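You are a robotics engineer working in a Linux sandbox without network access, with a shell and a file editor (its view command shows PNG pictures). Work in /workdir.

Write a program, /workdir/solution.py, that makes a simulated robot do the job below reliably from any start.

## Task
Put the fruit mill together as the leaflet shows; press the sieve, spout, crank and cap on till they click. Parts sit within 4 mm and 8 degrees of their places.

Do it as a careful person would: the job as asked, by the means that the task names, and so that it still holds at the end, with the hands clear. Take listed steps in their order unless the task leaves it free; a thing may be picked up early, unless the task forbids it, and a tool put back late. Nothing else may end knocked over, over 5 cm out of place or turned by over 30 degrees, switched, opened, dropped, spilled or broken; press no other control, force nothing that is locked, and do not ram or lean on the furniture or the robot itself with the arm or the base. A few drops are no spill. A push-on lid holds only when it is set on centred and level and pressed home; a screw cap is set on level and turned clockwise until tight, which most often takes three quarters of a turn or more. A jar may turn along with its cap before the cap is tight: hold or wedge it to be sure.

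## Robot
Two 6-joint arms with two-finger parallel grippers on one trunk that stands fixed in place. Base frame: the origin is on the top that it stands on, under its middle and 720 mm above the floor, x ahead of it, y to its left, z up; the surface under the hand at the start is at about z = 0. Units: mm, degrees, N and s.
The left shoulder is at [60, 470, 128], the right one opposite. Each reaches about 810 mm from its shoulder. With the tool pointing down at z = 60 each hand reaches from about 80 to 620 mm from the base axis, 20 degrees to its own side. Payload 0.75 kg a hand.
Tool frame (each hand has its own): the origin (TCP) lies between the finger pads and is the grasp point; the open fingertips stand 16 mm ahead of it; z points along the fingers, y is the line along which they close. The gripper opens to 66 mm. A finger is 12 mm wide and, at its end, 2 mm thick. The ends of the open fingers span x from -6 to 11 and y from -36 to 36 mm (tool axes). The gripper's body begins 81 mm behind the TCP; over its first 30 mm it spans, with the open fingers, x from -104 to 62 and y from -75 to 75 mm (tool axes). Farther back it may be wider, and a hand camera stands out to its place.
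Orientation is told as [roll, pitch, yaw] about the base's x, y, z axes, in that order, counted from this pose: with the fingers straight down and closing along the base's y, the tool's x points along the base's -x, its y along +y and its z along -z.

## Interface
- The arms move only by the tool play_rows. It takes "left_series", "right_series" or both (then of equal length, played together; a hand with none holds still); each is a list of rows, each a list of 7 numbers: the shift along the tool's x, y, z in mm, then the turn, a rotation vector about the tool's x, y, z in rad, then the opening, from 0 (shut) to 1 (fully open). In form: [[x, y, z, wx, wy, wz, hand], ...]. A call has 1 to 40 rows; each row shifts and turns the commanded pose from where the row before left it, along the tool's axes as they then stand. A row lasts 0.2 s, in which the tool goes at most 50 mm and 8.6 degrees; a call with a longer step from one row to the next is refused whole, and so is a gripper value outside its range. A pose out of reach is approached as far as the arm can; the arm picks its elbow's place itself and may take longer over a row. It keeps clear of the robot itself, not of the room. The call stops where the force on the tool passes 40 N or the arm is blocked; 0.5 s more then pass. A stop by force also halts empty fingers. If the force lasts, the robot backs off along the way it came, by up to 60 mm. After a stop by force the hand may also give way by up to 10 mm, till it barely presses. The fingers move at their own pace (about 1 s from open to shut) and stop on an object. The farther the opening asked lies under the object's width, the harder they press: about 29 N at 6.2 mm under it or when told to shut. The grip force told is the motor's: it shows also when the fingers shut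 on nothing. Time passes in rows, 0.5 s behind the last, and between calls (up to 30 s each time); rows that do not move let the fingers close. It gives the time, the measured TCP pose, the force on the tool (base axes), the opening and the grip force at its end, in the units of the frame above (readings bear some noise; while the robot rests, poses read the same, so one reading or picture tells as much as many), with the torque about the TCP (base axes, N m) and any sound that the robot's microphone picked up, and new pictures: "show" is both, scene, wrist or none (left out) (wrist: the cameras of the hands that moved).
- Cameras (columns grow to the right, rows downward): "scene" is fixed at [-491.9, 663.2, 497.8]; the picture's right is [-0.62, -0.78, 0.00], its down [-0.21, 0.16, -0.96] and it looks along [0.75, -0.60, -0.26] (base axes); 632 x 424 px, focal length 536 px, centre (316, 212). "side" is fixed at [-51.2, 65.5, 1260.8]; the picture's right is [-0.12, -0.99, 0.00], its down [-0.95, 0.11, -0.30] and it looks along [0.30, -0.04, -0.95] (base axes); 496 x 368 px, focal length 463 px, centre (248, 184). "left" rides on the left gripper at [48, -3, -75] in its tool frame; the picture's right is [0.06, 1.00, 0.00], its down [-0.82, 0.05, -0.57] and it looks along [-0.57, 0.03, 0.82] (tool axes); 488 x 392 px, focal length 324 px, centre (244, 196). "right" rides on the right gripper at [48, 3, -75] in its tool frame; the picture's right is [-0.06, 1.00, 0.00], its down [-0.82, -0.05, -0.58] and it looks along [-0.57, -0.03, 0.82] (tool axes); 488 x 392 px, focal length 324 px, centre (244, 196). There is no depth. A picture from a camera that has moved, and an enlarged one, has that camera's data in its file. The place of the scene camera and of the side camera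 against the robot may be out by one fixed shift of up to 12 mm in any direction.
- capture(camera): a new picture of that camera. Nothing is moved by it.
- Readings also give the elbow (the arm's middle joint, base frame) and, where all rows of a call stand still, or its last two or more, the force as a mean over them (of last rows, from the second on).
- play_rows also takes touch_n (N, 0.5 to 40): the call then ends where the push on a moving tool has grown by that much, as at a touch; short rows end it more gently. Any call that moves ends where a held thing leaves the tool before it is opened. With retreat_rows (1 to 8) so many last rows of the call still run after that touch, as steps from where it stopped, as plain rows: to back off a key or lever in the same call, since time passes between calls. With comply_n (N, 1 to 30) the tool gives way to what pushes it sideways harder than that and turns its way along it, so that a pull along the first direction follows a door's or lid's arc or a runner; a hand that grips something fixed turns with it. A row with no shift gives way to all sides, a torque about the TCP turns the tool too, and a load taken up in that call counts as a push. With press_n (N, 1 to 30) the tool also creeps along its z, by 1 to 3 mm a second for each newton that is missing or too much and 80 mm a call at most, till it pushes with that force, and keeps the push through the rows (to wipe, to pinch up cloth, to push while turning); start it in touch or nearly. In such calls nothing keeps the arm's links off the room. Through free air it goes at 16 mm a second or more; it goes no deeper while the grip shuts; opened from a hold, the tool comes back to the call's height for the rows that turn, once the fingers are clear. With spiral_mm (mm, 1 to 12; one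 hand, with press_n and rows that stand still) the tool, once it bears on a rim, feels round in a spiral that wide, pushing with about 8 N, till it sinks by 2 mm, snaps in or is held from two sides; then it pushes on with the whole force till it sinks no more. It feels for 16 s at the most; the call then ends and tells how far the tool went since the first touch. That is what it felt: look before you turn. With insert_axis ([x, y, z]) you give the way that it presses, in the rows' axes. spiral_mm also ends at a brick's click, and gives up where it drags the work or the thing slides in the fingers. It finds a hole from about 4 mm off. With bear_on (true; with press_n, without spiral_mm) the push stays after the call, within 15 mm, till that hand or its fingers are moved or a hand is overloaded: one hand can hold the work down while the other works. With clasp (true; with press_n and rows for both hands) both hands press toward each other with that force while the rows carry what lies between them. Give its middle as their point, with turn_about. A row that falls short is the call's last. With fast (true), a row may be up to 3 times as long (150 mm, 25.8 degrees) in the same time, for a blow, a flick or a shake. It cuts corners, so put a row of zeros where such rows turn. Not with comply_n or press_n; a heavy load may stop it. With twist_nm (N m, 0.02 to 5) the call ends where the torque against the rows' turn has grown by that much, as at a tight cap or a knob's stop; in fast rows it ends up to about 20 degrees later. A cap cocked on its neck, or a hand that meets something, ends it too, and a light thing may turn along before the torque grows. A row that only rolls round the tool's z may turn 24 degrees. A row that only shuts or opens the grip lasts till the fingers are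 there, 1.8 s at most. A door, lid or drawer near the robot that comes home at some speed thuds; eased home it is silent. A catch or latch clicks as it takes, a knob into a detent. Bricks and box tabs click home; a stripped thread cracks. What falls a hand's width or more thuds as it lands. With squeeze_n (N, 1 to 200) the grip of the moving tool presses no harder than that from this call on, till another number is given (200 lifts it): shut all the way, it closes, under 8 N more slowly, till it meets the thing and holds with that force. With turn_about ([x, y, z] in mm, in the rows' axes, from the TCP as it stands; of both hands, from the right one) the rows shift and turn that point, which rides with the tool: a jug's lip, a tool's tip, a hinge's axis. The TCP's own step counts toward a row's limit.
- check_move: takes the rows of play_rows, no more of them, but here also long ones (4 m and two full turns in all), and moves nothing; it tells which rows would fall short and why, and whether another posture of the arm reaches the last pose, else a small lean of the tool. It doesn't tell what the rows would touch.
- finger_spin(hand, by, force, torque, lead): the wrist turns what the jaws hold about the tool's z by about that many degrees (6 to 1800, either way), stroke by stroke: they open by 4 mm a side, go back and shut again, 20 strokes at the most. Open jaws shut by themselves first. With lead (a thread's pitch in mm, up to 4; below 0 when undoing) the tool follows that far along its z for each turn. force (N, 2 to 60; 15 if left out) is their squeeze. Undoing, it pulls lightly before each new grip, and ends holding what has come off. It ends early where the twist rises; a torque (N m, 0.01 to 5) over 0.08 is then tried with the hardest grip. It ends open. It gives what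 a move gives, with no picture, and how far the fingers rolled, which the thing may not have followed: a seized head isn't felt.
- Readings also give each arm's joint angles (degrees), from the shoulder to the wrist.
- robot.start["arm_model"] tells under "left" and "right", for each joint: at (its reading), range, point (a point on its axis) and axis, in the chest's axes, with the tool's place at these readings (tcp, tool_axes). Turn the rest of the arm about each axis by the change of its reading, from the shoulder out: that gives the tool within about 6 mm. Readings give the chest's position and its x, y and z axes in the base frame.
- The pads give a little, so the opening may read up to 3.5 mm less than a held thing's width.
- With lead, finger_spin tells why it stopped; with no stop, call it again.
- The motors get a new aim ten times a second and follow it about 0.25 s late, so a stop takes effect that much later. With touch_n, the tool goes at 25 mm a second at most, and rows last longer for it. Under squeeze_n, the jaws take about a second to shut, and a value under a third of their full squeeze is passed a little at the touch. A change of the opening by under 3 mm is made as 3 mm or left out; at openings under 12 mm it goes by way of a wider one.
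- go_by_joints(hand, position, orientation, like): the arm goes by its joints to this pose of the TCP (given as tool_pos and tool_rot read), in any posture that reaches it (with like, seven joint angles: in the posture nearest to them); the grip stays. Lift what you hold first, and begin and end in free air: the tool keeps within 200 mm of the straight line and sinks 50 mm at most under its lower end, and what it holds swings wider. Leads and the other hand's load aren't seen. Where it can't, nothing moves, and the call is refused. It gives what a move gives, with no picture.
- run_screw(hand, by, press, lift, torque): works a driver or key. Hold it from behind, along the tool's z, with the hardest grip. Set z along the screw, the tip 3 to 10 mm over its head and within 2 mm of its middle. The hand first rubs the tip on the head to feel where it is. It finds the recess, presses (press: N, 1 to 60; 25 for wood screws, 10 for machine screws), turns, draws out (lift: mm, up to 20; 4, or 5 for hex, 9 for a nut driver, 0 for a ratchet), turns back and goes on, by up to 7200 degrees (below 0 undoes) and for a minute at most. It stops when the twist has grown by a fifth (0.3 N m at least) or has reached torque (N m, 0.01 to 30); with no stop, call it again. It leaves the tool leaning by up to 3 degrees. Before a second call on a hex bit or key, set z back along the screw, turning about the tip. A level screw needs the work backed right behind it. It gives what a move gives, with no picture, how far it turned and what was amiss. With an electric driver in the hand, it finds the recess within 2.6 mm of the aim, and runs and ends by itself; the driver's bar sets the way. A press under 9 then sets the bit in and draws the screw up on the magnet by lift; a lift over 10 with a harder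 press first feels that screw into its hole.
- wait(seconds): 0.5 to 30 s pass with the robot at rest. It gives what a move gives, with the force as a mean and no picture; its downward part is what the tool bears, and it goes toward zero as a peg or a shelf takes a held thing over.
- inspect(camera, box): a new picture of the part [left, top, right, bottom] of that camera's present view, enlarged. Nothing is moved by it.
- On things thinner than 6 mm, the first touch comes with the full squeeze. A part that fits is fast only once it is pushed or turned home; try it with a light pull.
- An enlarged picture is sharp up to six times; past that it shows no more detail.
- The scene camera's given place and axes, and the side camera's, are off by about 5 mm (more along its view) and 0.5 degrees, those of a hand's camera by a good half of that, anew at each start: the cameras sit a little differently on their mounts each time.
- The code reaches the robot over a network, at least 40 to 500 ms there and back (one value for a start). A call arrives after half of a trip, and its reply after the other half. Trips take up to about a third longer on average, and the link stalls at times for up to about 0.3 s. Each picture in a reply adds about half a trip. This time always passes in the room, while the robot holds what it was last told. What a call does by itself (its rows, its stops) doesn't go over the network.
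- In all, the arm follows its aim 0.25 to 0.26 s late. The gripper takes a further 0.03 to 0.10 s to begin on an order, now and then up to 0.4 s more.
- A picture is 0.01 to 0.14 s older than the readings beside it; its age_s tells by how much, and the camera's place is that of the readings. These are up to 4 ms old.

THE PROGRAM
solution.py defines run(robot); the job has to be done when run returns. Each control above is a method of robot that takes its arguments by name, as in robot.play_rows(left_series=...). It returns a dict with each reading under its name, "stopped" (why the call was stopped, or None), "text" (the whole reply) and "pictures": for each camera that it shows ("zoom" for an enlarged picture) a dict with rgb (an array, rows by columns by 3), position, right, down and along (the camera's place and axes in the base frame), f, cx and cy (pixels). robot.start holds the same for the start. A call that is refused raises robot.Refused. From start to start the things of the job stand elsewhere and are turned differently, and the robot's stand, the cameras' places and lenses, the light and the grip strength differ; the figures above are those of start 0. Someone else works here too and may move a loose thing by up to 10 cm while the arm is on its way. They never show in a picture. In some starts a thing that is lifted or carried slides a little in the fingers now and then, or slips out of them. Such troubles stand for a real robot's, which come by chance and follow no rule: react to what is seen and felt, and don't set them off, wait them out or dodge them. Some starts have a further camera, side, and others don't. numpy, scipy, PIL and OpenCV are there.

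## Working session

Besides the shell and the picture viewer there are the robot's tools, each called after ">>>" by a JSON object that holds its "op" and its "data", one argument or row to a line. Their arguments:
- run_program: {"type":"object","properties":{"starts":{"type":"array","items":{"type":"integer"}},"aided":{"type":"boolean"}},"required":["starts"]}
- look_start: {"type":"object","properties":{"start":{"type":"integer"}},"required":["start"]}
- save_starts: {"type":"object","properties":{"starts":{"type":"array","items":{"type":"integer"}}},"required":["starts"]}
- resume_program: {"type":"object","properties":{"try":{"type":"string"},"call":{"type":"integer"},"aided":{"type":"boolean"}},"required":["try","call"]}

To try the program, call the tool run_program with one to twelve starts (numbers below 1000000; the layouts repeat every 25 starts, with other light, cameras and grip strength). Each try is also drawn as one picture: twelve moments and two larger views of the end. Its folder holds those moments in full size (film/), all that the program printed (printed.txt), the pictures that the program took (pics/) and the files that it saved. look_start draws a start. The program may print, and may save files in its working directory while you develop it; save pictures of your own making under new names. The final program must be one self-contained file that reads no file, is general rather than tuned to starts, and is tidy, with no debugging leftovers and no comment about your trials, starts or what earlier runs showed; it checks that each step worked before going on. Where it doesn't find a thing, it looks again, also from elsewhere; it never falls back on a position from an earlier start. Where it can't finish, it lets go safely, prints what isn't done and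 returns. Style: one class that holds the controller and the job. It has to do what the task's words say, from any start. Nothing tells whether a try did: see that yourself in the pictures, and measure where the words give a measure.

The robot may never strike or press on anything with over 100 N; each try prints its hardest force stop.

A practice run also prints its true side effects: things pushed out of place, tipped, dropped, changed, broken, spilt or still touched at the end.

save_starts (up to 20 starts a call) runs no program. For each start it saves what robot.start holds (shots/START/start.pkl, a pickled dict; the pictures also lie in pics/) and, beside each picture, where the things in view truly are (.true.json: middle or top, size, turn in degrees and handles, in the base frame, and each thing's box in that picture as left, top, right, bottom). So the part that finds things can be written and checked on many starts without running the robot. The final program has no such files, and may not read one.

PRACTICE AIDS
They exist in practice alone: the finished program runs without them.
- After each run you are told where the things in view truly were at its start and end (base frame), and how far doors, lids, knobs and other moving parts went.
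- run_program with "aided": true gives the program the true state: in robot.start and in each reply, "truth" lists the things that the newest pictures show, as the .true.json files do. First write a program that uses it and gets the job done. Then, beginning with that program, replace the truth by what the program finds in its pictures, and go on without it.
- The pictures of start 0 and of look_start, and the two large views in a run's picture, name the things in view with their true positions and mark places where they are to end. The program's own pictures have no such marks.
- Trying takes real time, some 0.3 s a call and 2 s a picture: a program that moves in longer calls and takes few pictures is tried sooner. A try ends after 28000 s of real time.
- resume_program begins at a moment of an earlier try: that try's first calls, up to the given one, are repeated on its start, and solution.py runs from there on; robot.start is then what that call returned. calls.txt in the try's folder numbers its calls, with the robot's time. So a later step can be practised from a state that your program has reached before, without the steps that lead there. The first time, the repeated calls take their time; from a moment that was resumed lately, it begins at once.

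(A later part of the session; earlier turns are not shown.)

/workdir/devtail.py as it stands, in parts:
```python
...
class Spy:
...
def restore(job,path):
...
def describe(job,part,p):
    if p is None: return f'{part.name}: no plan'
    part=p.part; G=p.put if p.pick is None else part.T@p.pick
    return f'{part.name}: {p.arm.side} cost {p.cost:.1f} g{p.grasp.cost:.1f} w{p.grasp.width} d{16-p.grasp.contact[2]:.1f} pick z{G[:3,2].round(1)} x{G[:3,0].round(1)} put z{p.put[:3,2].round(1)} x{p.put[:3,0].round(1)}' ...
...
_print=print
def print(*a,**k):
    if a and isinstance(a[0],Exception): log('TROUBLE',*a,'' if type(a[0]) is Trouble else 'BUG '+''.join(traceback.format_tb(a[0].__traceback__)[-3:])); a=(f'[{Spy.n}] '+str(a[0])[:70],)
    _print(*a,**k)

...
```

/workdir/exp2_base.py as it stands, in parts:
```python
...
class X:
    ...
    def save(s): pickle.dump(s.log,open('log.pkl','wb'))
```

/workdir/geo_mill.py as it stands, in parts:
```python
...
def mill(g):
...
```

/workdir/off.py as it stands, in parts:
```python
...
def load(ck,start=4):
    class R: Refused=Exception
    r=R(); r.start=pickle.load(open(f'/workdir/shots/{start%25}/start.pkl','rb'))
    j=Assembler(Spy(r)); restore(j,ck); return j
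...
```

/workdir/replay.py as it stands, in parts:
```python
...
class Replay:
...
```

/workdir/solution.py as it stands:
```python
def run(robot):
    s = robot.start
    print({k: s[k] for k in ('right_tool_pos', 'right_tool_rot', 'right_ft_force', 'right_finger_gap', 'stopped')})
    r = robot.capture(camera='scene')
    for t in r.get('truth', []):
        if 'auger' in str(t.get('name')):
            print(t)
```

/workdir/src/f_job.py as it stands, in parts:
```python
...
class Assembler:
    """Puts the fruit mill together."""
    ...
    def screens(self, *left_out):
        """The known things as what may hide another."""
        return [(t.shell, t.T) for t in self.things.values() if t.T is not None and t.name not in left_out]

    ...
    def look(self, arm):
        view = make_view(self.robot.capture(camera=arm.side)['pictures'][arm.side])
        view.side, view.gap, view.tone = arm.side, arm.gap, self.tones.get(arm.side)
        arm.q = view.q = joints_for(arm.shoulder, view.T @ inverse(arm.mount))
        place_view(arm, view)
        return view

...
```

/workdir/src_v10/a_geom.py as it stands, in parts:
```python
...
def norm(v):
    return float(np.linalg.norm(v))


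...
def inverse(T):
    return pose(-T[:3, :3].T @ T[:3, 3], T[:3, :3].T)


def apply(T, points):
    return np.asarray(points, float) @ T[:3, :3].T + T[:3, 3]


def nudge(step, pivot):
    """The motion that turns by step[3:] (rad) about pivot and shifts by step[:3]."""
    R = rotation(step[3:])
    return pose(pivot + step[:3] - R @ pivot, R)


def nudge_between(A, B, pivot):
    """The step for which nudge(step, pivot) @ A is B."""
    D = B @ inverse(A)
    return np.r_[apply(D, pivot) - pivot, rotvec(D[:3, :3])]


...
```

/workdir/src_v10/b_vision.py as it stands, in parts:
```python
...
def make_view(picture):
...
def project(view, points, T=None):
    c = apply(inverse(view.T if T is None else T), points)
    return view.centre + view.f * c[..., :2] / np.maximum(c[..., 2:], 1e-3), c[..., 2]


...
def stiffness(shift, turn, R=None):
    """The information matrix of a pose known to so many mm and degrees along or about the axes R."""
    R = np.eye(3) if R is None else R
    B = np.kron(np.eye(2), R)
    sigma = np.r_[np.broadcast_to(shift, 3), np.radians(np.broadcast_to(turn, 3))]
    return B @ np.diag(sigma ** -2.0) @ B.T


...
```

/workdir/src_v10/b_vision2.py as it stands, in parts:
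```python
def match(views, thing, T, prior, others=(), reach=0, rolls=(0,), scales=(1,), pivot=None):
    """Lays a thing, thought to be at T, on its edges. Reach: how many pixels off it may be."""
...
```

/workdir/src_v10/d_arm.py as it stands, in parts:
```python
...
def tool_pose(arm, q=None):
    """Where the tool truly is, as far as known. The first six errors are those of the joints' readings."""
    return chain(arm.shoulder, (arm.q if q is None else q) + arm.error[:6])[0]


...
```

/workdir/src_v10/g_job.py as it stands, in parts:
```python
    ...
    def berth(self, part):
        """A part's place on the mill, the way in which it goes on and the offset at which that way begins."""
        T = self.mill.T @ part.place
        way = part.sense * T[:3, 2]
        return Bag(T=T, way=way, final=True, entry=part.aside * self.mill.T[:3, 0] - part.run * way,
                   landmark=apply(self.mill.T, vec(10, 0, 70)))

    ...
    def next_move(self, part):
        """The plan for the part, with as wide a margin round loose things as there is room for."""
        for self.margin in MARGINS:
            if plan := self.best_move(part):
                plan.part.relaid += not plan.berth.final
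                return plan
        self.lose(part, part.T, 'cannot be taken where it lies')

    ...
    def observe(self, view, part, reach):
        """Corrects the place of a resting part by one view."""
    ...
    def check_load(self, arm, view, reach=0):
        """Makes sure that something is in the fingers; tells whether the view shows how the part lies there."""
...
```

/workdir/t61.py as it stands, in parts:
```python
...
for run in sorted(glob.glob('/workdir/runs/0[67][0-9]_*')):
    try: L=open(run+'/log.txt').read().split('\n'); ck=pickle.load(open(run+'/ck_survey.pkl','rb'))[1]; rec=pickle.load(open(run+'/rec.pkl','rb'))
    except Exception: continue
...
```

```bash
cd /workdir && cat > t71.py <<'E'
import pickle,glob
from PIL import Image,ImageDraw
rec=pickle.load(open('runs/078_start292/rec.pkl','rb'))
for n,k,kw,r in rec:
    if n in(108,114,115,117,122): print(n,r['right_tool_pos'],r['right_tool_rot'],r['right_finger_gap'])
def pics(run):
    caps=[int(l.split()[0]) for l in open(run+'/calls.txt') if 'capture' in l]
    fs=sorted((f for f in glob.glob(run+'/pics/*.png') if not f.split('/')[-1].startswith('000')),key=lambda f:int(f.split('/')[-1].split('_')[0]))[-len(caps):]
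    return dict(zip(caps,fs))
a,b=pics('runs/077_start292'),pics('runs/078_start292')
fs=[a[168],a[178],a[180],a[185],b[109],b[116],b[118],b[123]]; print(fs)
W=Image.new('RGB',(400*4,321*2))
for k,f in enumerate(fs): W.paste(Image.open(f).convert('RGB').rotate(180).resize((400,321)),(k%4*400,k//4*321))
W.save('pics/m.png')
E
python3 t71.py; sed -n 252,300p src/g_job.py
```

```text
108 [148.6, 28.6, 66.3] [33.6, -25.4, 73.6] 46.9
114 [138.5, 39.5, 48.3] [33.2, -25.4, 73.9] 46.9
115 [138.6, 39.8, 48.1] [33.1, -25.5, 74.1] 30.6
117 [137.6, 39.0, 95.1] [32.9, -24.9, 74.6] 30.6
122 [307.3, -321.2, 116.5] [0.0, -29.6, 88.0] 30.3
['runs/077_start292/pics/202_right.png', 'runs/077_start292/pics/213_right.png', 'runs/077_start292/pics/215_right.png', 'runs/077_start292/pics/221_right.png', 'runs/078_start292/pics/137_right.png', 'runs/078_start292/pics/145_right.png', 'runs/078_start292/pics/147_right.png', 'runs/078_start292/pics/153_right.png']
    def shows(self, view, part, found):
        return found.score > 0.15 and tinted(view, part, found.T, self.screens(part.name)) > part.vivid

    def observe(self, view, part, reach):
        """Corrects the place of a resting part by one view."""
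        tries = [(part.T, stiffness((8, 8, 1.5), (1, 1, 1 if abs(part.T[2, 2]) > 0.95 else 6)), reach)]
        if part.T[2, 3] > 90:
            tries = [(part.T, stiffness((2, 2, 0.2 if part.T[2, 2] > 0.95 else 6), (3, 3, 10), part.T[:3, :3]), reach)]
        if self.racked(part) and self.sight_rack([view], reach, part.T[:3, 3]):
            tries.insert(0, (part.T, stiffness((1, 1, 3), (1.5, 1.5, 5), part.T[:3, :3]), min(reach, 8)))
        for T, prior, reach in tries:
            found = match([view], part, T, prior, self.screens(part.name), reach)
            if self.shows(view, part, found):
                part.T = found.T
                return
        self.lose(part, part.T, 'is not where it was seen')

    def reach_for(self, plan, shift=np.zeros(3)):
        """Brings the open fingers round the part, or so far beside it."""
        arm, part = plan.arm, plan.part
        self.set_grip(arm, opened(plan.grasp, plan.grasp.room + norm(shift)))
        if arm.gap > arm.opening * WIDEST + 6:
            arm.refuge = backed(tool_pose(arm), HOVER)
            self.open_hand(arm)
            raise Trouble(f'something is between the {arm.side} fingers')
        self.travel(arm, readings_for(arm, backed(shifted(part.T @ plan.pick, shift), HOVER)))
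        arm.refuge = tool_pose(arm)
        for reach, distance, tolerance in ((42 if part.T[2, 3] < 90 else 20, 24, 1.5), (8, 0, 0.8)):
            self.observe(self.look(arm), part, reach)
            G = backed(shifted(part.T @ plan.pick, shift), distance)
            if self.approach(arm, G, G[:3, 2], tolerance, 8) > 2.5 * tolerance:
                if self.approach(arm, G, G[:3, 2], 2.5 * tolerance, 4) > 2.5 * tolerance + 1:
                    arm.adrift = True
                    raise Trouble(f'the {arm.side} hand does not get to the {part.name}')

    def take(self, plan):
        """Shuts the fingers on a part. A soft one that does not give in its cradle is wedged, and is taken anew."""
        arm, part, grasp, rack = plan.arm, plan.part, plan.grasp, self.rack.T
        self.reach_for(plan)
        start = tool_pose(arm)
        self.set_grip(arm, 0, squeeze_n=12 if grasp.soft else 200)
        wedged = grasp.soft and self.racked(part) and arm.gap > 0.57 * grasp.width and part.setbacks < 2
        arm.load, arm.grip, arm.grasp, arm.plan = part, inverse(plan.pick), grasp, plan
        arm.grip[[0, 2], 3] = (inverse(start) @ part.T)[[0, 2], 3]
        part.T = None
        if norm(self.rack.T[:3, 3] - rack[:3, 3]) < 15:
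            self.move_rack(rack)
        if wedged or not self.check_load(arm, self.look(arm), 12) and abs(arm.gap - grasp.width + 1) > 2.5:
            self.leave(arm, 'was not taken properly')
```

View /workdir/pics/m.png

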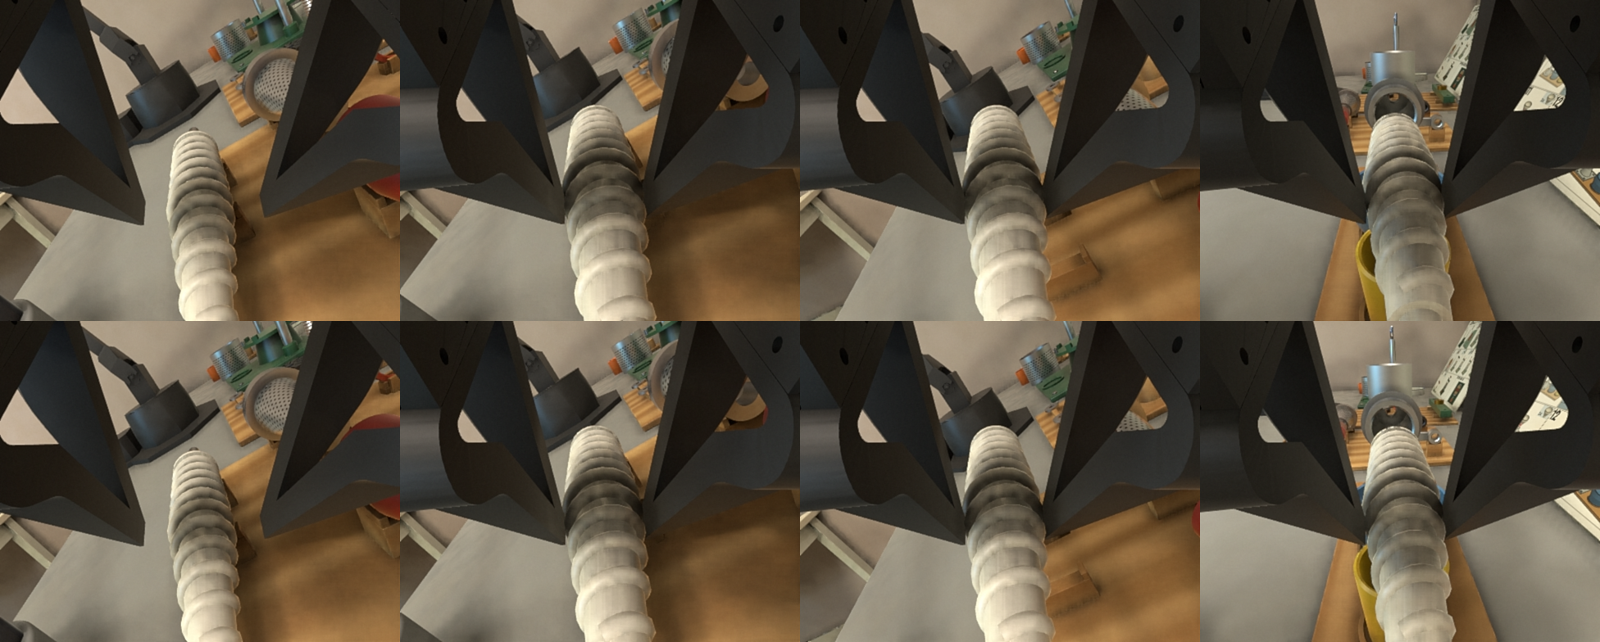

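```bash
cd /workdir && sed -n 183,203p src/f_job.py; sed -n '/^def make_view/,/^def tinted/p' src/b_vision.py | head -5; grep -n "^def " src/b_vision.py; sed -n '/^def stiffness/,/^def [a-z_]*(/p' src/b_vision.py; sed -n '/^def match/,/^def [a-z_]*(/p' src/b_vision.py;  sed -n '/^def fit/,/^def [a-z_]*(/p' src/b_vision.py; cat p1.py | head -30; cat runs/077_start292/pics/221_right.json
```

```text
    def lookout(self, arm, place):
        bearing, distance, height, tilt, turn = place
        p = arm.shoulder * (1, 1, 0) + about(EZ, bearing) @ vec(distance, 0, height)
        lowest, highest = RANGES[arm.side]
        return joints_for(arm.shoulder, pose(p, heading(bearing + turn, tilt))).clip(lowest + 0.05, highest - 0.05)

    def look(self, arm):
        view = make_view(self.robot.capture(camera=arm.side)['pictures'][arm.side])
        view.side, view.gap, view.tone = arm.side, arm.gap, self.tones.get(arm.side)
        arm.q = view.q = joints_for(arm.shoulder, view.T @ inverse(arm.mount))
        place_view(arm, view)
        return view

    def look_round(self, arm, attempt):
        """Views from all the arm's lookouts; on later attempts the camera is turned other ways."""
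        views = []
        for *place, turn in LOOKOUTS[arm.side]:
            self.travel(arm, self.lookout(arm, (*place, np.clip(turn + (0, 50, -50)[attempt % 3], -140, 140))))
            views.append(self.look(arm))
        return views

def make_view(picture):
    axes = np.c_[picture['right'], picture['down'], picture['along']].astype(float)
    u, _, vt = np.linalg.svd(axes)
    rgb = np.asarray(picture['rgb'])[..., :3]
    smooth = cv2.GaussianBlur(rgb.astype(np.float32), (0, 0), 0.7)
7:def make_view(picture):
20:def project(view, points, T=None):
25:def rays(view, pixels):
30:def in_picture(view, uv, depth, margin=3):
39:def all_edges(bodies, eye):
48:def visible_edges(view, bodies, others=(), margin=3):
60:def in_plane(view, P, D):
71:def sample(image, points):
76:def edge_marks(view, uv, n, reach, count=4):
94:def weigh(miss, merit, spread):
101:def stiffness(shift, turn, R=None):
109:def settle(views, edges, prior, pivot, start=None, reaches=(6, 3, 2)):
135:def backing(view, e, M=None, spread=1.0):
144:def edge_maps(view, blur):
165:def map_score(view, uv, n, weights, blur):
172:def thin(e, count):
177:def peaks(scores, places, apart, count):
186:def slide_over(view, e, reach, rolls, scales, tint, count=4):
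def stiffness(shift, turn, R=None):
    """The information matrix of a pose known to so many mm and degrees along or about the axes R."""
    R = np.eye(3) if R is None else R
    B = np.kron(np.eye(2), R)
    sigma = np.r_[np.broadcast_to(shift, 3), np.radians(np.broadcast_to(turn, 3))]
    return B @ np.diag(sigma ** -2.0) @ B.T


def settle(views, edges, prior, pivot, start=None, reaches=(6, 3, 2)):
exec(open('/workdir/off.py').read())
L=pickle.load(open('/workdir/layouts.pkl','rb'))
NM=dict(bowl='pulp bowl',cup='peel cup',auger='auger',seal='mill seal',collar='brass collar',hopper='hopper',pusher='pusher',sieve='cone sieve',spout='peel spout',crank='crank',cap='crank cap')
def truejob(k):
    class R: Refused=Exception
    r=R(); r.start=pickle.load(open(f'/workdir/shots/{k}/start.pkl','rb')); j=Assembler(Spy(r)); d=L[k]
    vs=[make_view(r.start['pictures'][c]) for c in ('scene','side') if c in r.start['pictures']]
    j.mill.T=max((pose((x,y,0),about(EZ,-90)) for x in (305,355,405) for y in (-78,-128,-178,-228,-278)),key=lambda T:sum(match([v],j.mill,T,stiffness(8,1),(),8).score for v in vs))
    j.things['leaflet'].T=pose(j.mill.T[:3,3]+(262,-25,0))
    if 'hopper holder' in d: h=d['hopper holder']; j.things['holder'].T=pose((*h['centre'][:2],0),about(EZ,h['yaw']))
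    ps=[p for p in j.parts if p.cradle is not None and NM[p.name] in d and p.name!='crank']
    a=np.array([apply(p.cradle,p.middle)[:2] for p in ps]); b=np.array([d[NM[p.name]]['centre'][:2] for p in ps])
    a0,b0=a-a.mean(0),b-b.mean(0); R_=about(EZ,np.degrees(np.arctan2((a0[:,0]*b0[:,1]-a0[:,1]*b0[:,0]).sum(),(a0*b0).sum())))
    j.rack.T=pose(np.r_[b.mean(0)-R_[:2,:2]@a.mean(0),0],R_)
    for p in j.parts:
        if p.cradle is not None: p.T=j.rack.T@p.cradle; continue
        t=d[NM[p.name]]; R_=np.eye(3)
        if t['tilt']>5: R_=about(EZ,TILTDIR.get((k,p.name),t['yaw']))@resting_turns(p)[1][0]
        c=np.array(t['centre']); z0=0 if t['tilt']>5 else round(c[2]-p.middle[2])
        p.T=pose(np.r_[(c-R_@p.middle)[:2],z0-(p.corners@R_[2]).min()],R_)
    j.fence_off()
    j.table=ConvexHull(np.vstack([apply(t.T,t.corners if t.place is None else [t.middle]) for t in j.things.values() if t.T is not None]+[a.shoulder+band(50,[0]) for a in j.arms.values()])[:,:2]).equations
    for a in j.arms.values(): a.q=j.lookout(a,HOME)
    return j
TILTDIR={}
def simulate(j,only=None,verbose=False):
    out=[]
    for part in j.parts:
        for n in range(5):
            if only and part.name not in only: part.T=j.berth(part).T; part.done=True; break
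{"position": [301.9, -399.8, 160.5], "right": [-0.9969, 0.0743, 0.0263], "down": [0.0545, 0.4077, 0.9114], "along": [0.057, 0.91, -0.4105], "f": 323.9, "cx": 244.0, "cy": 196.0, "age_s": 0.035}
```

```bash
cd /workdir && cat off.py; sed -n 109,143p src/b_vision.py; sed -n 186,215p src/b_vision.py; grep -n "^def " src/b_vision2.py; sed -n '/^def match/,/^def [a-z_]*(/p' src/b_vision2.py
```

```text
from replay import *
os.chdir('/tmp'); exec(open('/workdir/solution.py').read())
def load(ck,start=4):
    class R: Refused=Exception
    r=R(); r.start=pickle.load(open(f'/workdir/shots/{start%25}/start.pkl','rb'))
    j=Assembler(Spy(r)); restore(j,ck); return j
J=judge
def dbg(arm,st):
    c=np.array([np.where(ease(arm,readings_for(arm,T))>1,clearance(arm,readings_for(arm,T),b,bo)-l,-99) for T,b,bo,l in st]); k=c.min(0).argmax()
    q=readings_for(arm,st[c[:,k].argmin()][0][k]); B=arm_balls(arm.shoulder,q+arm.error[:6],st[c[:,k].argmin()][1]); w=gaps(B,st[c[:,k].argmin()][2]).argmin()
    print('    ',arm.side,c[:,k].round(1),B[w].round(1),w,np.degrees(q).round()); return J(arm,st)
def why(j,part,grasps,arms=('right',),lift=LIFT):
    global judge
    judge=dbg; bodies,loose=j.obstacles(part)
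    for g in grasps:
        print('  grasp',round(g.cost,1),g.T[:3,2].round(2),16-g.contact[2])
        for a in arms:
            best_pick(j.arms[a],part,part.T,g,bodies,lift); best_put(j.arms[a],part,g,j.berth(part),bodies,loose,None)
    judge=J
def settle(views, edges, prior, pivot, start=None, reaches=(6, 3, 2)):
    """The motion of the edges (one set per view) that lays them best on the pictures' edges."""
    M = np.eye(4) if start is None else start
    data = np.zeros((6, 6))
    for reach in reaches:
        lines = []
        for view, e in zip(views, edges):
            if len(e.P):
                uv, n, _ = in_plane(view, apply(M, e.P), e.D @ M[:3, :3].T)
                lines.append((view, e, uv, n) + edge_marks(view, uv, n, reach))
        for spread in (0.7 * reach, 0.5 * reach, 0.4 * reach):
            data, pull = np.zeros((6, 6)), np.zeros(6)
            centre = apply(M, pivot)
            for view, e, uv, n, offset, merit in lines:
                P = apply(M, e.P)
                now, _, gain = in_plane(view, P, e.D @ M[:3, :3].T)
                miss, trust = weigh(offset - dots(now - uv, n)[:, None], merit, spread)
                J = np.c_[gain, cross(P - centre, gain)]
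                Jw = J.T * (trust * e.W / (0.6 + spread) ** 2)
                data += Jw @ J
                pull += Jw @ miss
            step = np.linalg.solve(data + prior, pull - prior @ nudge_between(np.eye(4), M, pivot))
            M = nudge(step, centre) @ M
    return M, data


def backing(view, e, M=None, spread=1.0):
    """How well the picture bears out each edge point, from 0 to 1."""
    if not len(e.P):
        return np.zeros(0)
    M = np.eye(4) if M is None else M
    uv, n, _ = in_plane(view, apply(M, e.P), e.D @ M[:3, :3].T)
    return weigh(*edge_marks(view, uv, n, 2 * spread), spread)[1] * in_picture(view, uv, np.full(len(uv), 99), 1)


def slide_over(view, e, reach, rolls, scales, tint, count=4):
    """Motions of the edges, as the camera sees them, that bring them near the picture's edges and their own colour."""
    e = thin(e, 260)
    uv, n, _ = in_plane(view, e.P, e.D)
    middle, eye = e.P.mean(0), view.T[:3, 3]
    centre = project(view, middle)[0]
    pace = 2 if reach < 30 else 3
    grid = np.mgrid[-reach:reach + 1:pace, -reach:reach + 1:pace].reshape(2, -1).T.astype(float)
    grid = grid[np.linalg.norm(grid, axis=1) <= reach + 1]
    cases = [(roll, scale) for roll in rolls for scale in scales]
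    scores = []
    for roll, scale in cases:
        R = about(EZ, roll)[:2, :2]
        scores.append(map_score(view, (centre + scale * (uv - centre) @ R.T) + grid[:, None], n @ R.T, e.W, pace - 1))
    scores = np.clip(scores, 0, None) * (0.1 + np.minimum(tint(grid), 0.6))
    motions = []
    for k in peaks(scores.max(0), grid, 2.6 * pace, count):
        roll, scale = cases[scores[:, k].argmax()]
        sight = unit(middle - eye)
        closer = nudge(np.r_[(middle - eye) * (1 / scale - 1), sight * np.radians(roll)], middle)
        R = swing(sight, rays(view, centre + grid[k]))
        motions.append(pose(eye - R @ eye, R) @ closer)
    return motions
3:def match(views, thing, T, prior, others=(), reach=0, rolls=(0,), scales=(1,), pivot=None):
29:def match_thread(views, thing, found, others):
47:def table_tone(views, places):
62:def tint_at(view, name, pixels):
75:def shown_at(views, middles, radius, others):
86:def mean_over(views, shown, places, marks, value):
99:def colour_score(views, thing, R, places, shown=None):
113:def tinted(view, thing, T, others, shifts=None):
128:def edge_score(views, thing, R, places, shown):
144:def candidates(views, thing, turns, places, count, others=(), by_edges=True):
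169:def evidence(found):
174:def floor_grid(xs, ys, pace):
178:def around(places, middle, radius):
182:def best_views(views, thing, T, count, others=()):
def match(views, thing, T, prior, others=(), reach=0, rolls=(0,), scales=(1,), pivot=None):
    """Lays a thing, thought to be at T, on its edges. Reach: how many pixels off it may be."""
    pivot = apply(T, thing.middle) if pivot is None else pivot
    edges = [visible_edges(v, [(thing.solids, T)], others) for v in views]
    found = Bag(T=T, score=0.0, points=0, H=np.zeros((6, 6)), pivot=pivot)
    if sum(len(e.P) for e in edges) < 25:
        return found
    M = np.eye(4)
    if reach:
        few = [thin(e, 300) for e in edges]
        best = int(np.argmax([len(e.P) * v.f / norm(pivot - v.T[:3, 3]) for v, e in zip(views, edges)]))
        starts = [M] + slide_over(views[best], edges[best], reach, rolls, scales,
                                  lambda shifts: tinted(views[best], thing, T, others, shifts))
        ends = [settle(views, few, prior, pivot, start, (7, 4, 3))[0] for start in starts]
        M = max(ends, key=lambda M: sum(backing(v, e, M, 1.5) @ e.W for v, e in zip(views, few))
                * (0.1 + min(tinted(views[best], thing, M @ T, others), 0.6)))
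    for reaches in ((5, 3), (3, 2)):
        edges = [thin(visible_edges(v, [(thing.solids, M @ T)], others), 700) for v in views]
        back = inverse(M)
        edges = [Bag(P=apply(back, e.P), D=e.D @ back[:3, :3].T, W=e.W) for e in edges]
        M, found.H = settle(views, edges, prior, pivot, M, reaches)
    found.T, found.pivot, found.points = M @ T, apply(M, pivot), sum(len(e.P) for e in edges)
    found.score = sum(backing(v, e, M) @ e.W for v, e in zip(views, edges)) / (sum(e.W.sum() for e in edges) + 8)
    return found


def match_thread(views, thing, found, others):
```

```bash
cd /workdir && python3 build.py x14.py && sed -n 27,46p src/b_vision2.py; grep -n "match_thread" src/*; cat > t72.py <<'E'
exec(open('/workdir/off.py').read())
import json,glob
from PIL import Image
j=load('/workdir/runs/078_start292/ck_cup.pkl',292); arm=j.arms['right']; part=j.things['auger']
def pic(f):
    d=json.load(open(f[:-3]+'json')); d['rgb']=np.array(Image.open(f).convert('RGB')); return d
class R:
    def capture(s,camera): return {'pictures':{camera:pic(R.f)}}
j.robot=R()
plan=j.next_move(part); print(describe(j,part,plan))
P='/workdir/runs/077_start292/pics/%d_right.png'
R.f=P%202; j.observe(j.look(arm),part,8)
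R.f=P%213; v=j.look(arm)
arm.load, arm.grip, arm.grasp, arm.plan = part, inverse(plan.pick), plan.grasp, plan
arm.grip[[0, 2], 3] = (inverse(tool_pose(arm)) @ part.T)[[0, 2], 3]; part.T=None; arm.gap=29.9
DRAW=True; log=lambda *a: _print(*a)
def show(tag):
    T=tool_pose(arm)@arm.grip; z=T[:3,2]; print(tag,apply(T,part.middle).round(1),'yaw',np.degrees(np.arctan2(z[0],-z[1])).round(1),'up',np.degrees(np.arcsin(z[2])).round(1),'mill',np.degrees(np.arctan2(j.mill.T[0,0],-j.mill.T[1,0])).round(1))
for n,reach in ((213,12),(215,12),(218,12),(221,4),(224,6)):
    if not os.path.exists(P%n): print('no',n); continue
    R.f=P%n; v=j.look(arm); Spy.n=n; j.check_load(arm,v,reach); show(n)
    if n==215: pickle.dump(arm.grip,open('/tmp/grip.pkl','wb'))
E
ls runs/077_start292/pics | grep png | sort -n | awk -F_ '$1>=213 && $1<=240' | tr '\n' ' '; python3 t72.py
```

```text
def match_thread(views, thing, found, others):
    """Betters the fit of a thing that has a thread, by trying it turned about its axis."""
    if not any(solid.kind == 'cord' for solid in thing.solids):
        return found
    prior = stiffness((4, 4, 8), 3, found.T[:3, :3])
    fits = [match(views, thing, T, prior, others, 6) for T in rolled(found.T, range(0, 360, 30))]
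    return Bag(**vars(max(fits, key=lambda fit: fit.score)), colour=found.colour)


# Against the table's colour: the mean and spread of log(r / g) and log(b / g), and the range of log(g).
TINTS = dict(blue=(-0.3, 0.14, 0.25, 0.12, -9, 9), yellow=(0.16, 0.1, -1.1, 0.33, -9, 9),
             red=(0.95, 0.3, -0.06, 0.14, -9, 9), wood=(0.24, 0.08, -0.38, 0.1, -9, 9),
             white=(0, 0.06, -0.04, 0.07, 0.04, 9), steel=(0, 0.08, 0, 0.1, -9, 9),
             brass=(0.35, 0.16, -1.13, 0.39, -9, 9), rust=(0.75, 0.22, -0.25, 0.15, -9, 9),
             brown=(0.45, 0.13, -0.25, 0.12, -9, 9), black=(0, 0.15, 0, 0.18, -9, -0.55))
OPPOSITES = dict(bare='wood', dull='white')


src/b_vision2.py:29:def match_thread(views, thing, found, others):
src/g_job.py:76:            found = match_thread(best_views(views, part, found.T, 3, others), part, found, others)
213_right.png 215_right.png 218_right.png 221_right.png 224_right.png 231_right.png 235_right.png 238_right.png auger: right cost 6.9 g0.0 w29 d8.0 pick z[-0.4  0.5 -0.8] x[-0.2 -0.9 -0.4] put z[ 0.   0.5 -0.9] x[-0.  -0.9 -0.5]
  match auger 0.36 225 [0.1 0.2 0. ] [-0.3 -0.  -0.1]
  tint auger 1.0
213 [137.   75.4  38.2] yaw 1.4 up 0.5 mill -0.5
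  match auger 0.35 235 [-0.3  1.4 -0.3] [ 1.  -0.  -0.5]
  tint auger 1.0
215 [136.6  77.9  83.7] yaw 1.3 up 0.2 mill -0.5
  match auger 0.27 237 [-0.2  0.3 -4.3] [-1.  0. -0.]
  tint auger 1.0
218 [ 300.4 -296.9   98.7] yaw 0.2 up 1.1 mill -0.5
  match auger 0.26 238 [-0.1  0.5 -0.4] [ 0.1  0.1 -0. ]
  tint auger 1.0
221 [ 305.9 -285.   104.9] yaw -0.1 up -0.1 mill -0.5
  match auger 0.24 238 [-0.1 -0.5 -0. ] [ 0.   0.1 -0.1]
  tint auger 1.0
224 [ 305.8 -271.1  105.8] yaw -0.1 up -0.1 mill -0.5
```

```bash
cd /workdir && cat >> t72.py <<'E'
DRAW=False
for n in (218,221,224):
  R.f=P%n; view=j.look(arm); arm.grip=pickle.load(open('/tmp/grip.pkl','rb')); g0=arm.grip
  tool=tool_pose(arm,view.q); pivot, prior = apply(tool, arm.grasp.contact), stiffness((3, 0.6, 3), (2, 8, 2), tool[:3, :3])
  res=[]
  for turn in (-8,-4,0,4,8):
    for dx in (-4,0,4):
      for dz in (-4,0,4):
        T = nudge(np.r_[tool[:3,:3]@vec(dx,0,dz), np.radians(turn) * tool[:3, 1]], pivot) @ tool @ g0
        f=match([view],part,T,prior,j.screens(),0,pivot=pivot); d=nudge_between(tool@g0,f.T,pivot); z=f.T[:3,2]
        res.append((round(f.score,3),turn,dx,dz,(d[:3]@tool[:3,:3]).round(1),np.degrees(d[3:]@tool[:3,:3]).round(1),apply(f.T,part.middle).round(1),np.degrees(np.arctan2(z[0],-z[1])).round(1),np.degrees(np.arcsin(z[2])).round(1)))
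  print(n)
  for r in sorted(res,key=lambda r:-r[0])[:8]: print('  ',*r)
E
python3 t72.py | tail -27
```

```text
218
   0.32 4 0 0 [-0.3  0.1 -0.4] [ 0.   4.7 -0. ] [ 300.4 -297.5  101.1] 0.2 4.9
   0.319 4 -4 4 [-3.1  0.1  2.2] [0.  4.7 0. ] [ 300.5 -293.7  100.1] 0.1 4.9
   0.268 8 0 -4 [-0.7 -0.1 -3.8] [-0.1  6.9 -0.1] [ 300.6 -298.9  102.8] 0.3 7.1
   0.262 8 -4 -4 [-2.8  0.2 -5. ] [ 0.1  8.8 -0. ] [ 300.4 -297.9  103.8] 0.1 9.0
   0.258 0 4 4 [ 4.6 -0.3  3.2] [ 0.  -0.2 -0.5] [ 300.6 -299.8   98.7] 0.6 0.0
   0.246 4 4 -4 [ 3.6 -0.  -2.8] [-0.1  4.2 -0.1] [ 300.5 -302.   101.7] 0.3 4.3
   0.242 4 4 0 [4.1 0.1 0. ] [-0.1  2.8 -0.1] [ 300.5 -300.9   99.8] 0.3 3.0
   0.238 0 0 4 [0.4 0.1 3.3] [-0.2  1.5 -0.1] [ 300.4 -296.1   99.6] 0.4 1.6
221
   0.279 4 -4 4 [-3.1  0.1  2.9] [-0.   4.5  0. ] [ 306.  -281.9  106.3] -0.1 3.5
   0.266 8 0 -4 [-0.9 -0.3 -3.2] [-0.2  7.  -0.2] [ 306.2 -287.   108.9] 0.1 6.1
   0.251 4 0 0 [-0.8 -0.   0.3] [-0.1  4.5 -0.1] [ 306.1 -285.1  107.4] 0.0 3.5
   0.245 0 4 4 [ 4.  -0.5  4.2] [ 0.2 -0.4 -0.7] [ 306.3 -287.3  104.7] 0.5 -1.3
   0.245 4 4 -4 [ 3.7 -0.  -3.1] [-0.1  4.5 -0.1] [ 306.1 -290.7  108.1] 0.0 3.6
   0.243 0 0 4 [0.6 0.2 2.9] [-0.1  1.8  0.1] [ 306.  -285.   106.2] -0.1 0.9
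   0.243 4 -4 0 [-3.3 -0.1  1.2] [-0.1  4.5 -0.1] [ 306.1 -282.6  107.9] 0.1 3.6
   0.24 0 4 0 [4.6 0.1 0.4] [-0.1  1.2 -0. ] [ 306.  -289.7  106.8] -0.0 0.2
224
   0.327 4 -4 4 [-3.6  0.2  3.6] [-0.   3.8  0. ] [ 305.9 -266.7  107.3] -0.0 2.9
   0.31 4 -4 0 [-3.2 -0.1  1.2] [-0.1  4.9 -0.2] [ 306.1 -268.3  108.6] 0.2 3.9
   0.266 4 0 0 [-0.3  0.2 -0.1] [0. 4. 0.] [ 305.9 -271.5  108.7] -0.1 3.1
   0.258 0 0 4 [0.6 0.2 2.9] [-0.1  1.9  0.1] [ 305.9 -270.6  107. ] -0.1 1.0
   0.255 0 4 0 [ 4.7  0.1 -0. ] [-0.   1.3  0.1] [ 306.  -275.7  107.9] -0.1 0.4
   0.254 4 0 -4 [-0.6 -0.1 -2.5] [-0.1  5.3 -0. ] [ 306.2 -272.5  110.1] 0.0 4.4
   0.252 8 -4 -4 [-3.8  0.1 -4.3] [-0.1  8.  -0.2] [ 305.9 -270.8  111.6] 0.2 7.1
   0.247 8 0 -4 [-0.9 -0.3 -3.3] [-0.2  7.2 -0.2] [ 306.1 -272.8  109.8] 0.3 6.2
```

```bash
cd /workdir && cat replay.py; nproc; free -g | head -2; sed -n 1,25p t62.py
```

```text
import pickle,sys,os,json,glob,numpy as np
from PIL import Image
sys.path.insert(0,'/workdir')
def pic(png):
    p=json.load(open(png[:-4]+'.json')); p['rgb']=np.array(Image.open(png).convert('RGB')); return p
class Replay:
    class Refused(Exception): pass
    def __init__(s,run):
        s.run=glob.glob(f'/workdir/runs/{run}_*' if '_' not in run else f'/workdir/runs/{run}')[0]
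        s.rec=pickle.load(open(s.run+'/rec.pkl','rb')); s.k=0
        n=sum(r[1]=='capture' for r in s.rec); s.pics=sorted(glob.glob(s.run+'/pics/*.png'),key=lambda f:int(f.split('/')[-1].split('_')[0]))[-n:]
        s.pic_of=dict(zip([r[0] for r in s.rec if r[1]=='capture'],s.pics))
        n=int(s.run.split('start')[-1])
        f=s.run+'/start.pkl'
        s.start=pickle.load(open(f if os.path.exists(f) else f'/workdir/shots/{n}/start.pkl','rb'))
    def __getattr__(s,name):
        def f(**kw):
            n,k,a,r=s.rec[s.k]; s.k+=1
            assert k==name,('diverged',n,k,name)
            r=dict(r)
            if k=='capture': r['pictures']={a['camera']:pic(s.pic_of[n])}
            return r
        return f
2
               total        used        free      shared  buff/cache   available
Mem:               3           0           3           0           0           3
exec(open('/workdir/off.py').read())
from replay import Replay
r=Replay('073_start270'); job=Assembler(Spy(r)); restore(job,r.run+'/ck_spout.pkl')
arm=job.arms['left']; part=job.things['collar']; part.T=None; arm.gap=22.1
for n in (264,268,271,276):
    r.k=n-1; view=job.look(arm)
    for reach in (12,40):
        f=match([view],job.mill,job.mill.T,stiffness(2.5,0.4),job.screens('mill'),reach,pivot=apply(job.mill.T@part.place,part.lead))
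        _print(n,reach,round(f.score,2),f.points,(f.pivot-apply(job.mill.T@part.place,part.lead)).round(1))
    try: _print(job.sight_seat(arm,part,view,12))
    except Trouble as e: _print(e)
```

```bash
cd /workdir && sed -n 7,19p src/b_vision.py; sed -n '/^def place_view/,/^def /p' src/d_arm.py; cat > t73.py <<'E'
exec(open('/workdir/off.py').read())
import sys
os.makedirs('/workdir/held',exist_ok=True)
def one(run):
    r=Replay(run); Spy.n=0; Spy.rec=[]; job=Assembler(Spy(r)); restore(job,r.run+'/ck_survey.pkl'); r.k=Spy.n
    out=[]; orig=Assembler.check_load
    def hook(self,arm,view,reach=0):
        g0=arm.grip.copy(); part=arm.load; tool=tool_pose(arm,view.q)
        d=dict(run=run,n=Spy.n,png=r.pic_of[Spy.n],part=part.name,reach=reach,g0=g0,tool=tool,grasp=arm.grasp,gap=arm.gap,plan=id(arm.plan),
               view={k:v for k,v in vars(view).items() if not(isinstance(v,np.ndarray) and v.size>1000) and not isinstance(v,dict)},screens=self.screens(),
               togo=norm((tool@g0-arm.plan.berth.T)[:3,3]),final=arm.plan.berth.final)
        ok=orig(self,arm,view,reach); d['g1']=arm.grip.copy(); d['ok']=ok
        if not arm.grasp.soft: out.append(d)
        return ok
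    Assembler.check_load=hook
    try: job.run()
    except BaseException as e: _print(run,'ended',repr(e)[:80])
    Assembler.check_load=orig
    pickle.dump(out,open(f'/workdir/held/{run}.pkl','wb')); _print(run,len(out),r.k,len(r.rec),flush=True)
checkpoint=lambda *a: None
for run in sys.argv[1:]: one(run)
E
time timeout 550 python3 t73.py 078_start292; ls -la held
```

```text
def make_view(picture):
    axes = np.c_[picture['right'], picture['down'], picture['along']].astype(float)
    u, _, vt = np.linalg.svd(axes)
    rgb = np.asarray(picture['rgb'])[..., :3]
    smooth = cv2.GaussianBlur(rgb.astype(np.float32), (0, 0), 0.7)
    mixed = cv2.transform(np.sqrt(smooth + 6) * 20, OPPONENT)
    gx, gy = (cv2.Scharr(mixed, cv2.CV_32F, *d, scale=1 / 32) for d in ((1, 0), (0, 1)))
    noise = float(np.percentile(np.sqrt((gx * gx + gy * gy).sum(2))[::3, ::3], 30))
    return Bag(rgb=rgb, smooth=smooth, T=pose(picture['position'], u @ vt), f=float(picture['f']),
               centre=vec(picture['cx'], picture['cy']) - 0.5, size=vec(rgb.shape[1], rgb.shape[0]),
               gx=gx, gy=gy, floor=max(1.5, 2.0 * noise), mask=None, maps={}, hand=[], tone=None)


def place_view(arm, view):
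    """Gives a hand camera's view the pose that the arm's present errors imply, and marks the fingers in it."""
    view.T = camera_pose(arm, view.q)
    view.hand = [([finger_hull(view.gap, sign, sections, 0.5, weight=0) for sign in (1, -1)
                   for sections in (FINGER_END, FINGER_ROOT)], tool_pose(arm, view.q))]
    mask = np.zeros(view.rgb.shape[:2], np.uint8)
    for solid in view.hand[0][0]:
        uv = project(view, apply(view.hand[0][1], solid.points))[0]
        cv2.fillConvexPoly(mask, cv2.convexHull(uv.clip(-9999, 9999).round().astype(np.int32)), 1)
    view.mask = cv2.dilate(mask, np.ones((5, 5), np.uint8)) > 0


def find_fingers(arm, views):
The mill is put together.
078_start292 52 437 437
total 1412
drwxr-xr-x  2 agent agent    4096 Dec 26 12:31 .
drwxr-xr-x 18 agent agent    4096 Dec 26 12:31 ..
-rw-r--r--  1 agent agent 1436038 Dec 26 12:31 078_start292.pkl
real	0m25.863s
user	0m24.337s
sys	0m0.712s
```

```bash
cd /workdir && export OMP_NUM_THREADS=1 OPENBLAS_NUM_THREADS=1; ls -d runs/07[13456]_* runs/06[5-9]_* runs/060_start224 | while read d; do [ -f $d/ck_survey.pkl ] && basename $d; done > /tmp/list; wc -l /tmp/list; cat /tmp/list | xargs -P2 -n8 timeout 570 python3 t73.py 2>&1 | grep -v "put together" | grep "^0" | awk '{printf "%s; ", substr($0,1,60)}'
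```

```text
55 /tmp/list
Still running in the background as job /tmp/bash_jobs.1000/48544c7bc57f (pid 4493).
```

```bash
cd /workdir && cat > t74.py <<'E'
exec(open('/workdir/off.py').read())
import sys,glob
j=load('/workdir/runs/078_start292/ck_cup.pkl',292)
def rebuild(d):
    v=make_view(pic(d['png'])); vars(v).update(d['view'])
    mask = np.zeros(v.rgb.shape[:2], np.uint8)
    for solid in v.hand[0][0]:
        uv = project(v, apply(v.hand[0][1], solid.points))[0]
        cv2.fillConvexPoly(mask, cv2.convexHull(uv.clip(-9999, 9999).round().astype(np.int32)), 1)
    v.mask = cv2.dilate(mask, np.ones((5, 5), np.uint8)) > 0
    return v
def multi(d):
    part=j.things[d['part']]; view=rebuild(d); tool=d['tool']; pivot=apply(tool,d['grasp'].contact); prior=stiffness((3,0.6,3),(2,8,2),tool[:3,:3]); res=[]
    def add(tag,f):
        m=nudge_between(tool@d['g0'],f.T,pivot); res.append((tag,f.score,f.points,np.r_[m[:3]@tool[:3,:3],np.degrees(m[3:]@tool[:3,:3])]))
    add('one',match([view],part,tool@d['g0'],prior,d['screens'],d['reach'],pivot=pivot))
    for turn in (4.5,-4.5,9,-9):
        T=nudge(np.r_[0,0,0,np.radians(turn)*tool[:3,1]],pivot)@tool@d['g0']
        add(turn,match([view],part,T,prior,d['screens'],max(d['reach'],6),pivot=pivot))
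    return res
if __name__=='__main__':
  for f in sys.argv[1:]:
    out=[]
    for d in pickle.load(open(f'/workdir/held/{f}.pkl','rb')):
        if d['reach']==12 and d['togo']<175 and d['final']: out.append((d['run'],d['n'],d['part'],multi(d)))
    pickle.dump(out,open(f'/workdir/held/{f}.res','wb'))
E
sleep 200; ls held | wc -l
```

```text
56
```

```bash
cd /workdir && export OMP_NUM_THREADS=1 OPENBLAS_NUM_THREADS=1; ls held | grep pkl | sed 's/.pkl//' | xargs -P2 -n14 timeout 550 python3 t74.py 2>&1 | tail -3; cat > t75.py <<'E'
import pickle,glob,collections,numpy as np
np.set_printoptions(precision=1,suppress=True,linewidth=200)
C=collections.Counter()
for f in sorted(glob.glob('held/*.res')):
    for run,n,part,res in pickle.load(open(f,'rb')):
        C[part]+=1; one=res[0]; b=max(res[1:],key=lambda r:r[1]); d=b[3]-one[3]
        if b[1]>one[1]+0.015 and (abs(d[4])>1.5 or abs(d[:3]).max()>1.5): print(run[4:],n,part,'%.2f'%one[1],one[3][[0,2,4]],'-> %.2f'%b[1],b[3][[0,2,4]])
        elif abs(one[3][4])>2.5: print(run[4:],n,part,'   slip seen %.2f'%one[1],one[3][[0,2,4]])
print(C)
E
python3 t75.py
```

```text
start248 55 bowl    slip seen 0.30 [ 1.3  2.4 -2.6]
start248 57 bowl 0.25 [-0.4  0.4  0.4] -> 0.36 [-2.6 -2.   3.8]
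start250 49 bowl 0.27 [-0.8  0.   0.9] -> 0.31 [0.6 0.8 7.4]
start251 136 auger 0.24 [-0.2  0.2  1.7] -> 0.29 [ 2.9  2.2 -1. ]
start257 199 sieve    slip seen 0.42 [-1.7 -0.1 -2.8]
start258 190 sieve 0.33 [ 0.6 -0.4  0.5] -> 0.50 [ 1.6 -1.  -1.1]
start262 51 bowl 0.26 [ 1.9  0.4 -2.1] -> 0.29 [ 0.4  2.2 -7.1]
start265 198 sieve 0.25 [ 0.3  0.3 -0.1] -> 0.42 [ 1.5 -0.3 -2.7]
start267 55 bowl 0.28 [-0.2  0.1 -2. ] -> 0.32 [ 0.3 -0.3  1.4]
start270 54 bowl 0.42 [-0.3  0.2 -1.4] -> 0.45 [0.1 0.1 0.4]
start270 56 bowl 0.43 [ 0.  -0.3 -0.5] -> 0.50 [ 0.4 -0.2  1.8]
start271 208 sieve 0.29 [0.1 0.1 0. ] -> 0.32 [ 1.8 -0.7 -2.6]
start271 328 crank 0.46 [-0.1  0.4 -0.7] -> 0.48 [-0.4  2.2  4.3]
start271 330 crank 0.37 [-0.1  0.1 -0. ] -> 0.39 [-0.4  1.8  4.5]
start272 295 crank 0.51 [ 1.2 -0.1  1.1] -> 0.56 [1.2 1.1 4. ]
start272 297 crank 0.53 [-0.   0.1 -0.1] -> 0.58 [0.1 2.  4.7]
start272 299 crank    slip seen 0.57 [0.  1.6 3.4]
start273 51 bowl 0.32 [ 0.4  1.  -0.5] -> 0.43 [ 0.2 -1.   0.3]
start273 286 crank 0.43 [-0.1  0.3 -0.3] -> 0.44 [-0.1  1.9  3.9]
start273 288 crank    slip seen 0.45 [-0.1  1.2  3. ]
start274 286 crank 0.47 [-0.2  0.2 -0.2] -> 0.53 [-0.6  2.   4.7]
start274 288 crank 0.48 [-0.1  0.6  0.8] -> 0.52 [-0.4  1.7  3.9]
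start274 290 crank 0.45 [ 0.3 -0.9 -2.7] -> 0.49 [-0.5  1.9  4.8]
start275 81 cup    slip seen 0.46 [0.4 4.1 3.5]
start275 176 sieve 0.27 [ 0.9 -0.6  0.9] -> 0.39 [ 1.9 -1.2 -0.8]
start275 279 crank 0.46 [ 1.7 -0.1  0.6] -> 0.50 [1.8 1.3 4.6]
start275 281 crank 0.48 [-0.1  0.2 -0.2] -> 0.50 [0.  1.6 3.5]
start275 283 crank 0.42 [ 0.  -0.   0.4] -> 0.49 [0.2 1.8 5. ]
start276 302 crank 0.49 [1.1 1.  2. ] -> 0.53 [0.8 2.5 6.6]
start276 304 crank 0.53 [-0.   0.2 -0.5] -> 0.57 [-0.4  1.6  3.3]
start276 306 crank 0.51 [-0.2  0.6  1.2] -> 0.53 [-0.3  1.3  3.1]
start278 184 sieve 0.25 [ 0.8 -0.4  0.7] -> 0.35 [ 1.8 -1.  -1. ]
start278 301 crank 0.47 [1.3 0.3 1.5] -> 0.49 [1.4 1.3 4.3]
start278 303 crank 0.46 [-0.1  0.3 -0.4] -> 0.49 [-0.1  1.7  3.1]
start278 305 crank 0.37 [-0.1  0.1  0.3] -> 0.40 [-0.   1.5  3.7]
start279 271 crank 0.43 [-0.1  0.1  0.1] -> 0.48 [-0.   1.7  4.3]
start295 291 crank 0.58 [0.1 0.8 1.3] -> 0.60 [0.1 1.8 3.9]
start295 293 crank 0.59 [-0. -0.  0.] -> 0.61 [-0.   1.   2.8]
start295 295 crank 0.55 [-0.1  1.   2.4] -> 0.57 [-0.   1.8  4.5]
start280 283 collar    slip seen 0.58 [0.9 1.  3.1]
start280 312 crank 0.53 [-2.  -0.   1.2] -> 0.56 [-1.8  1.9  6.1]
start280 314 crank 0.54 [-0.   0.1 -0.2] -> 0.58 [0.  1.5 3.8]
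start280 316 crank    slip seen 0.56 [-0.1  1.5  4.2]
start280 413 pusher    slip seen 0.56 [-0.4  0.8  3.3]
start281 130 auger 0.32 [-1.   0.4  1.3] -> 0.36 [-0.9 -1.3  3.1]
start281 274 crank 0.52 [0.6 0.4 1.2] -> 0.55 [0.3 1.7 4.7]
start282 314 crank    slip seen 0.40 [-0.1  1.3  3.1]
start283 57 bowl 0.30 [-0.7  0.5  0. ] -> 0.34 [-1.7  1.6 -3.7]
start283 185 sieve    slip seen 0.44 [-2.1 -0.6 -3. ]
start283 286 crank 0.48 [ 1.7 -0.3  1.6] -> 0.54 [1.8 1.2 5.4]
start283 288 crank 0.47 [-0.1  0.1 -0. ] -> 0.52 [0.1 1.8 4. ]
start283 290 crank 0.38 [-0.  -0.1 -0. ] -> 0.44 [0.1 1.2 3.3]
start284 184 sieve    slip seen 0.46 [-5.   0.6 -5.1]
start286 111 auger 0.30 [ 0.4 -0.3  1.9] -> 0.36 [-1.8 -1.6  3.6]
start286 271 crank    slip seen 0.52 [0.5 0.  4.5]
start287 56 bowl 0.36 [ 0.2 -1.6  0.3] -> 0.41 [0.2 0.6 1.9]
start287 293 crank 0.52 [-0.  0.  1.] -> 0.54 [0.  0.8 3.1]
start290 300 crank 0.47 [ 0.3 -0.4 -0.8] -> 0.50 [-0.6  1.5  4.5]
start290 302 crank 0.51 [-0.7  1.9  3.4] -> 0.54 [-0.2  0.6  0.8]
start291 283 crank    slip seen 0.42 [-0.   1.3  4.4]
start310 131 auger 0.29 [ 0.3 -0.4  0.3] -> 0.32 [ 0.3  1.  -1.6]
start310 296 crank 0.46 [-2.1 -1.2 -3. ] -> 0.48 [-2.4 -0.3 -0.5]
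start310 298 crank 0.42 [ 0.   0.6 -1. ] -> 0.45 [-0.4  1.9  3.3]
Counter({'bowl': 96, 'cup': 93, 'crank': 72, 'auger': 46, 'sieve': 45, 'spout': 45, 'collar': 40, 'cap': 31, 'pusher': 30, 'hopper': 26})
```

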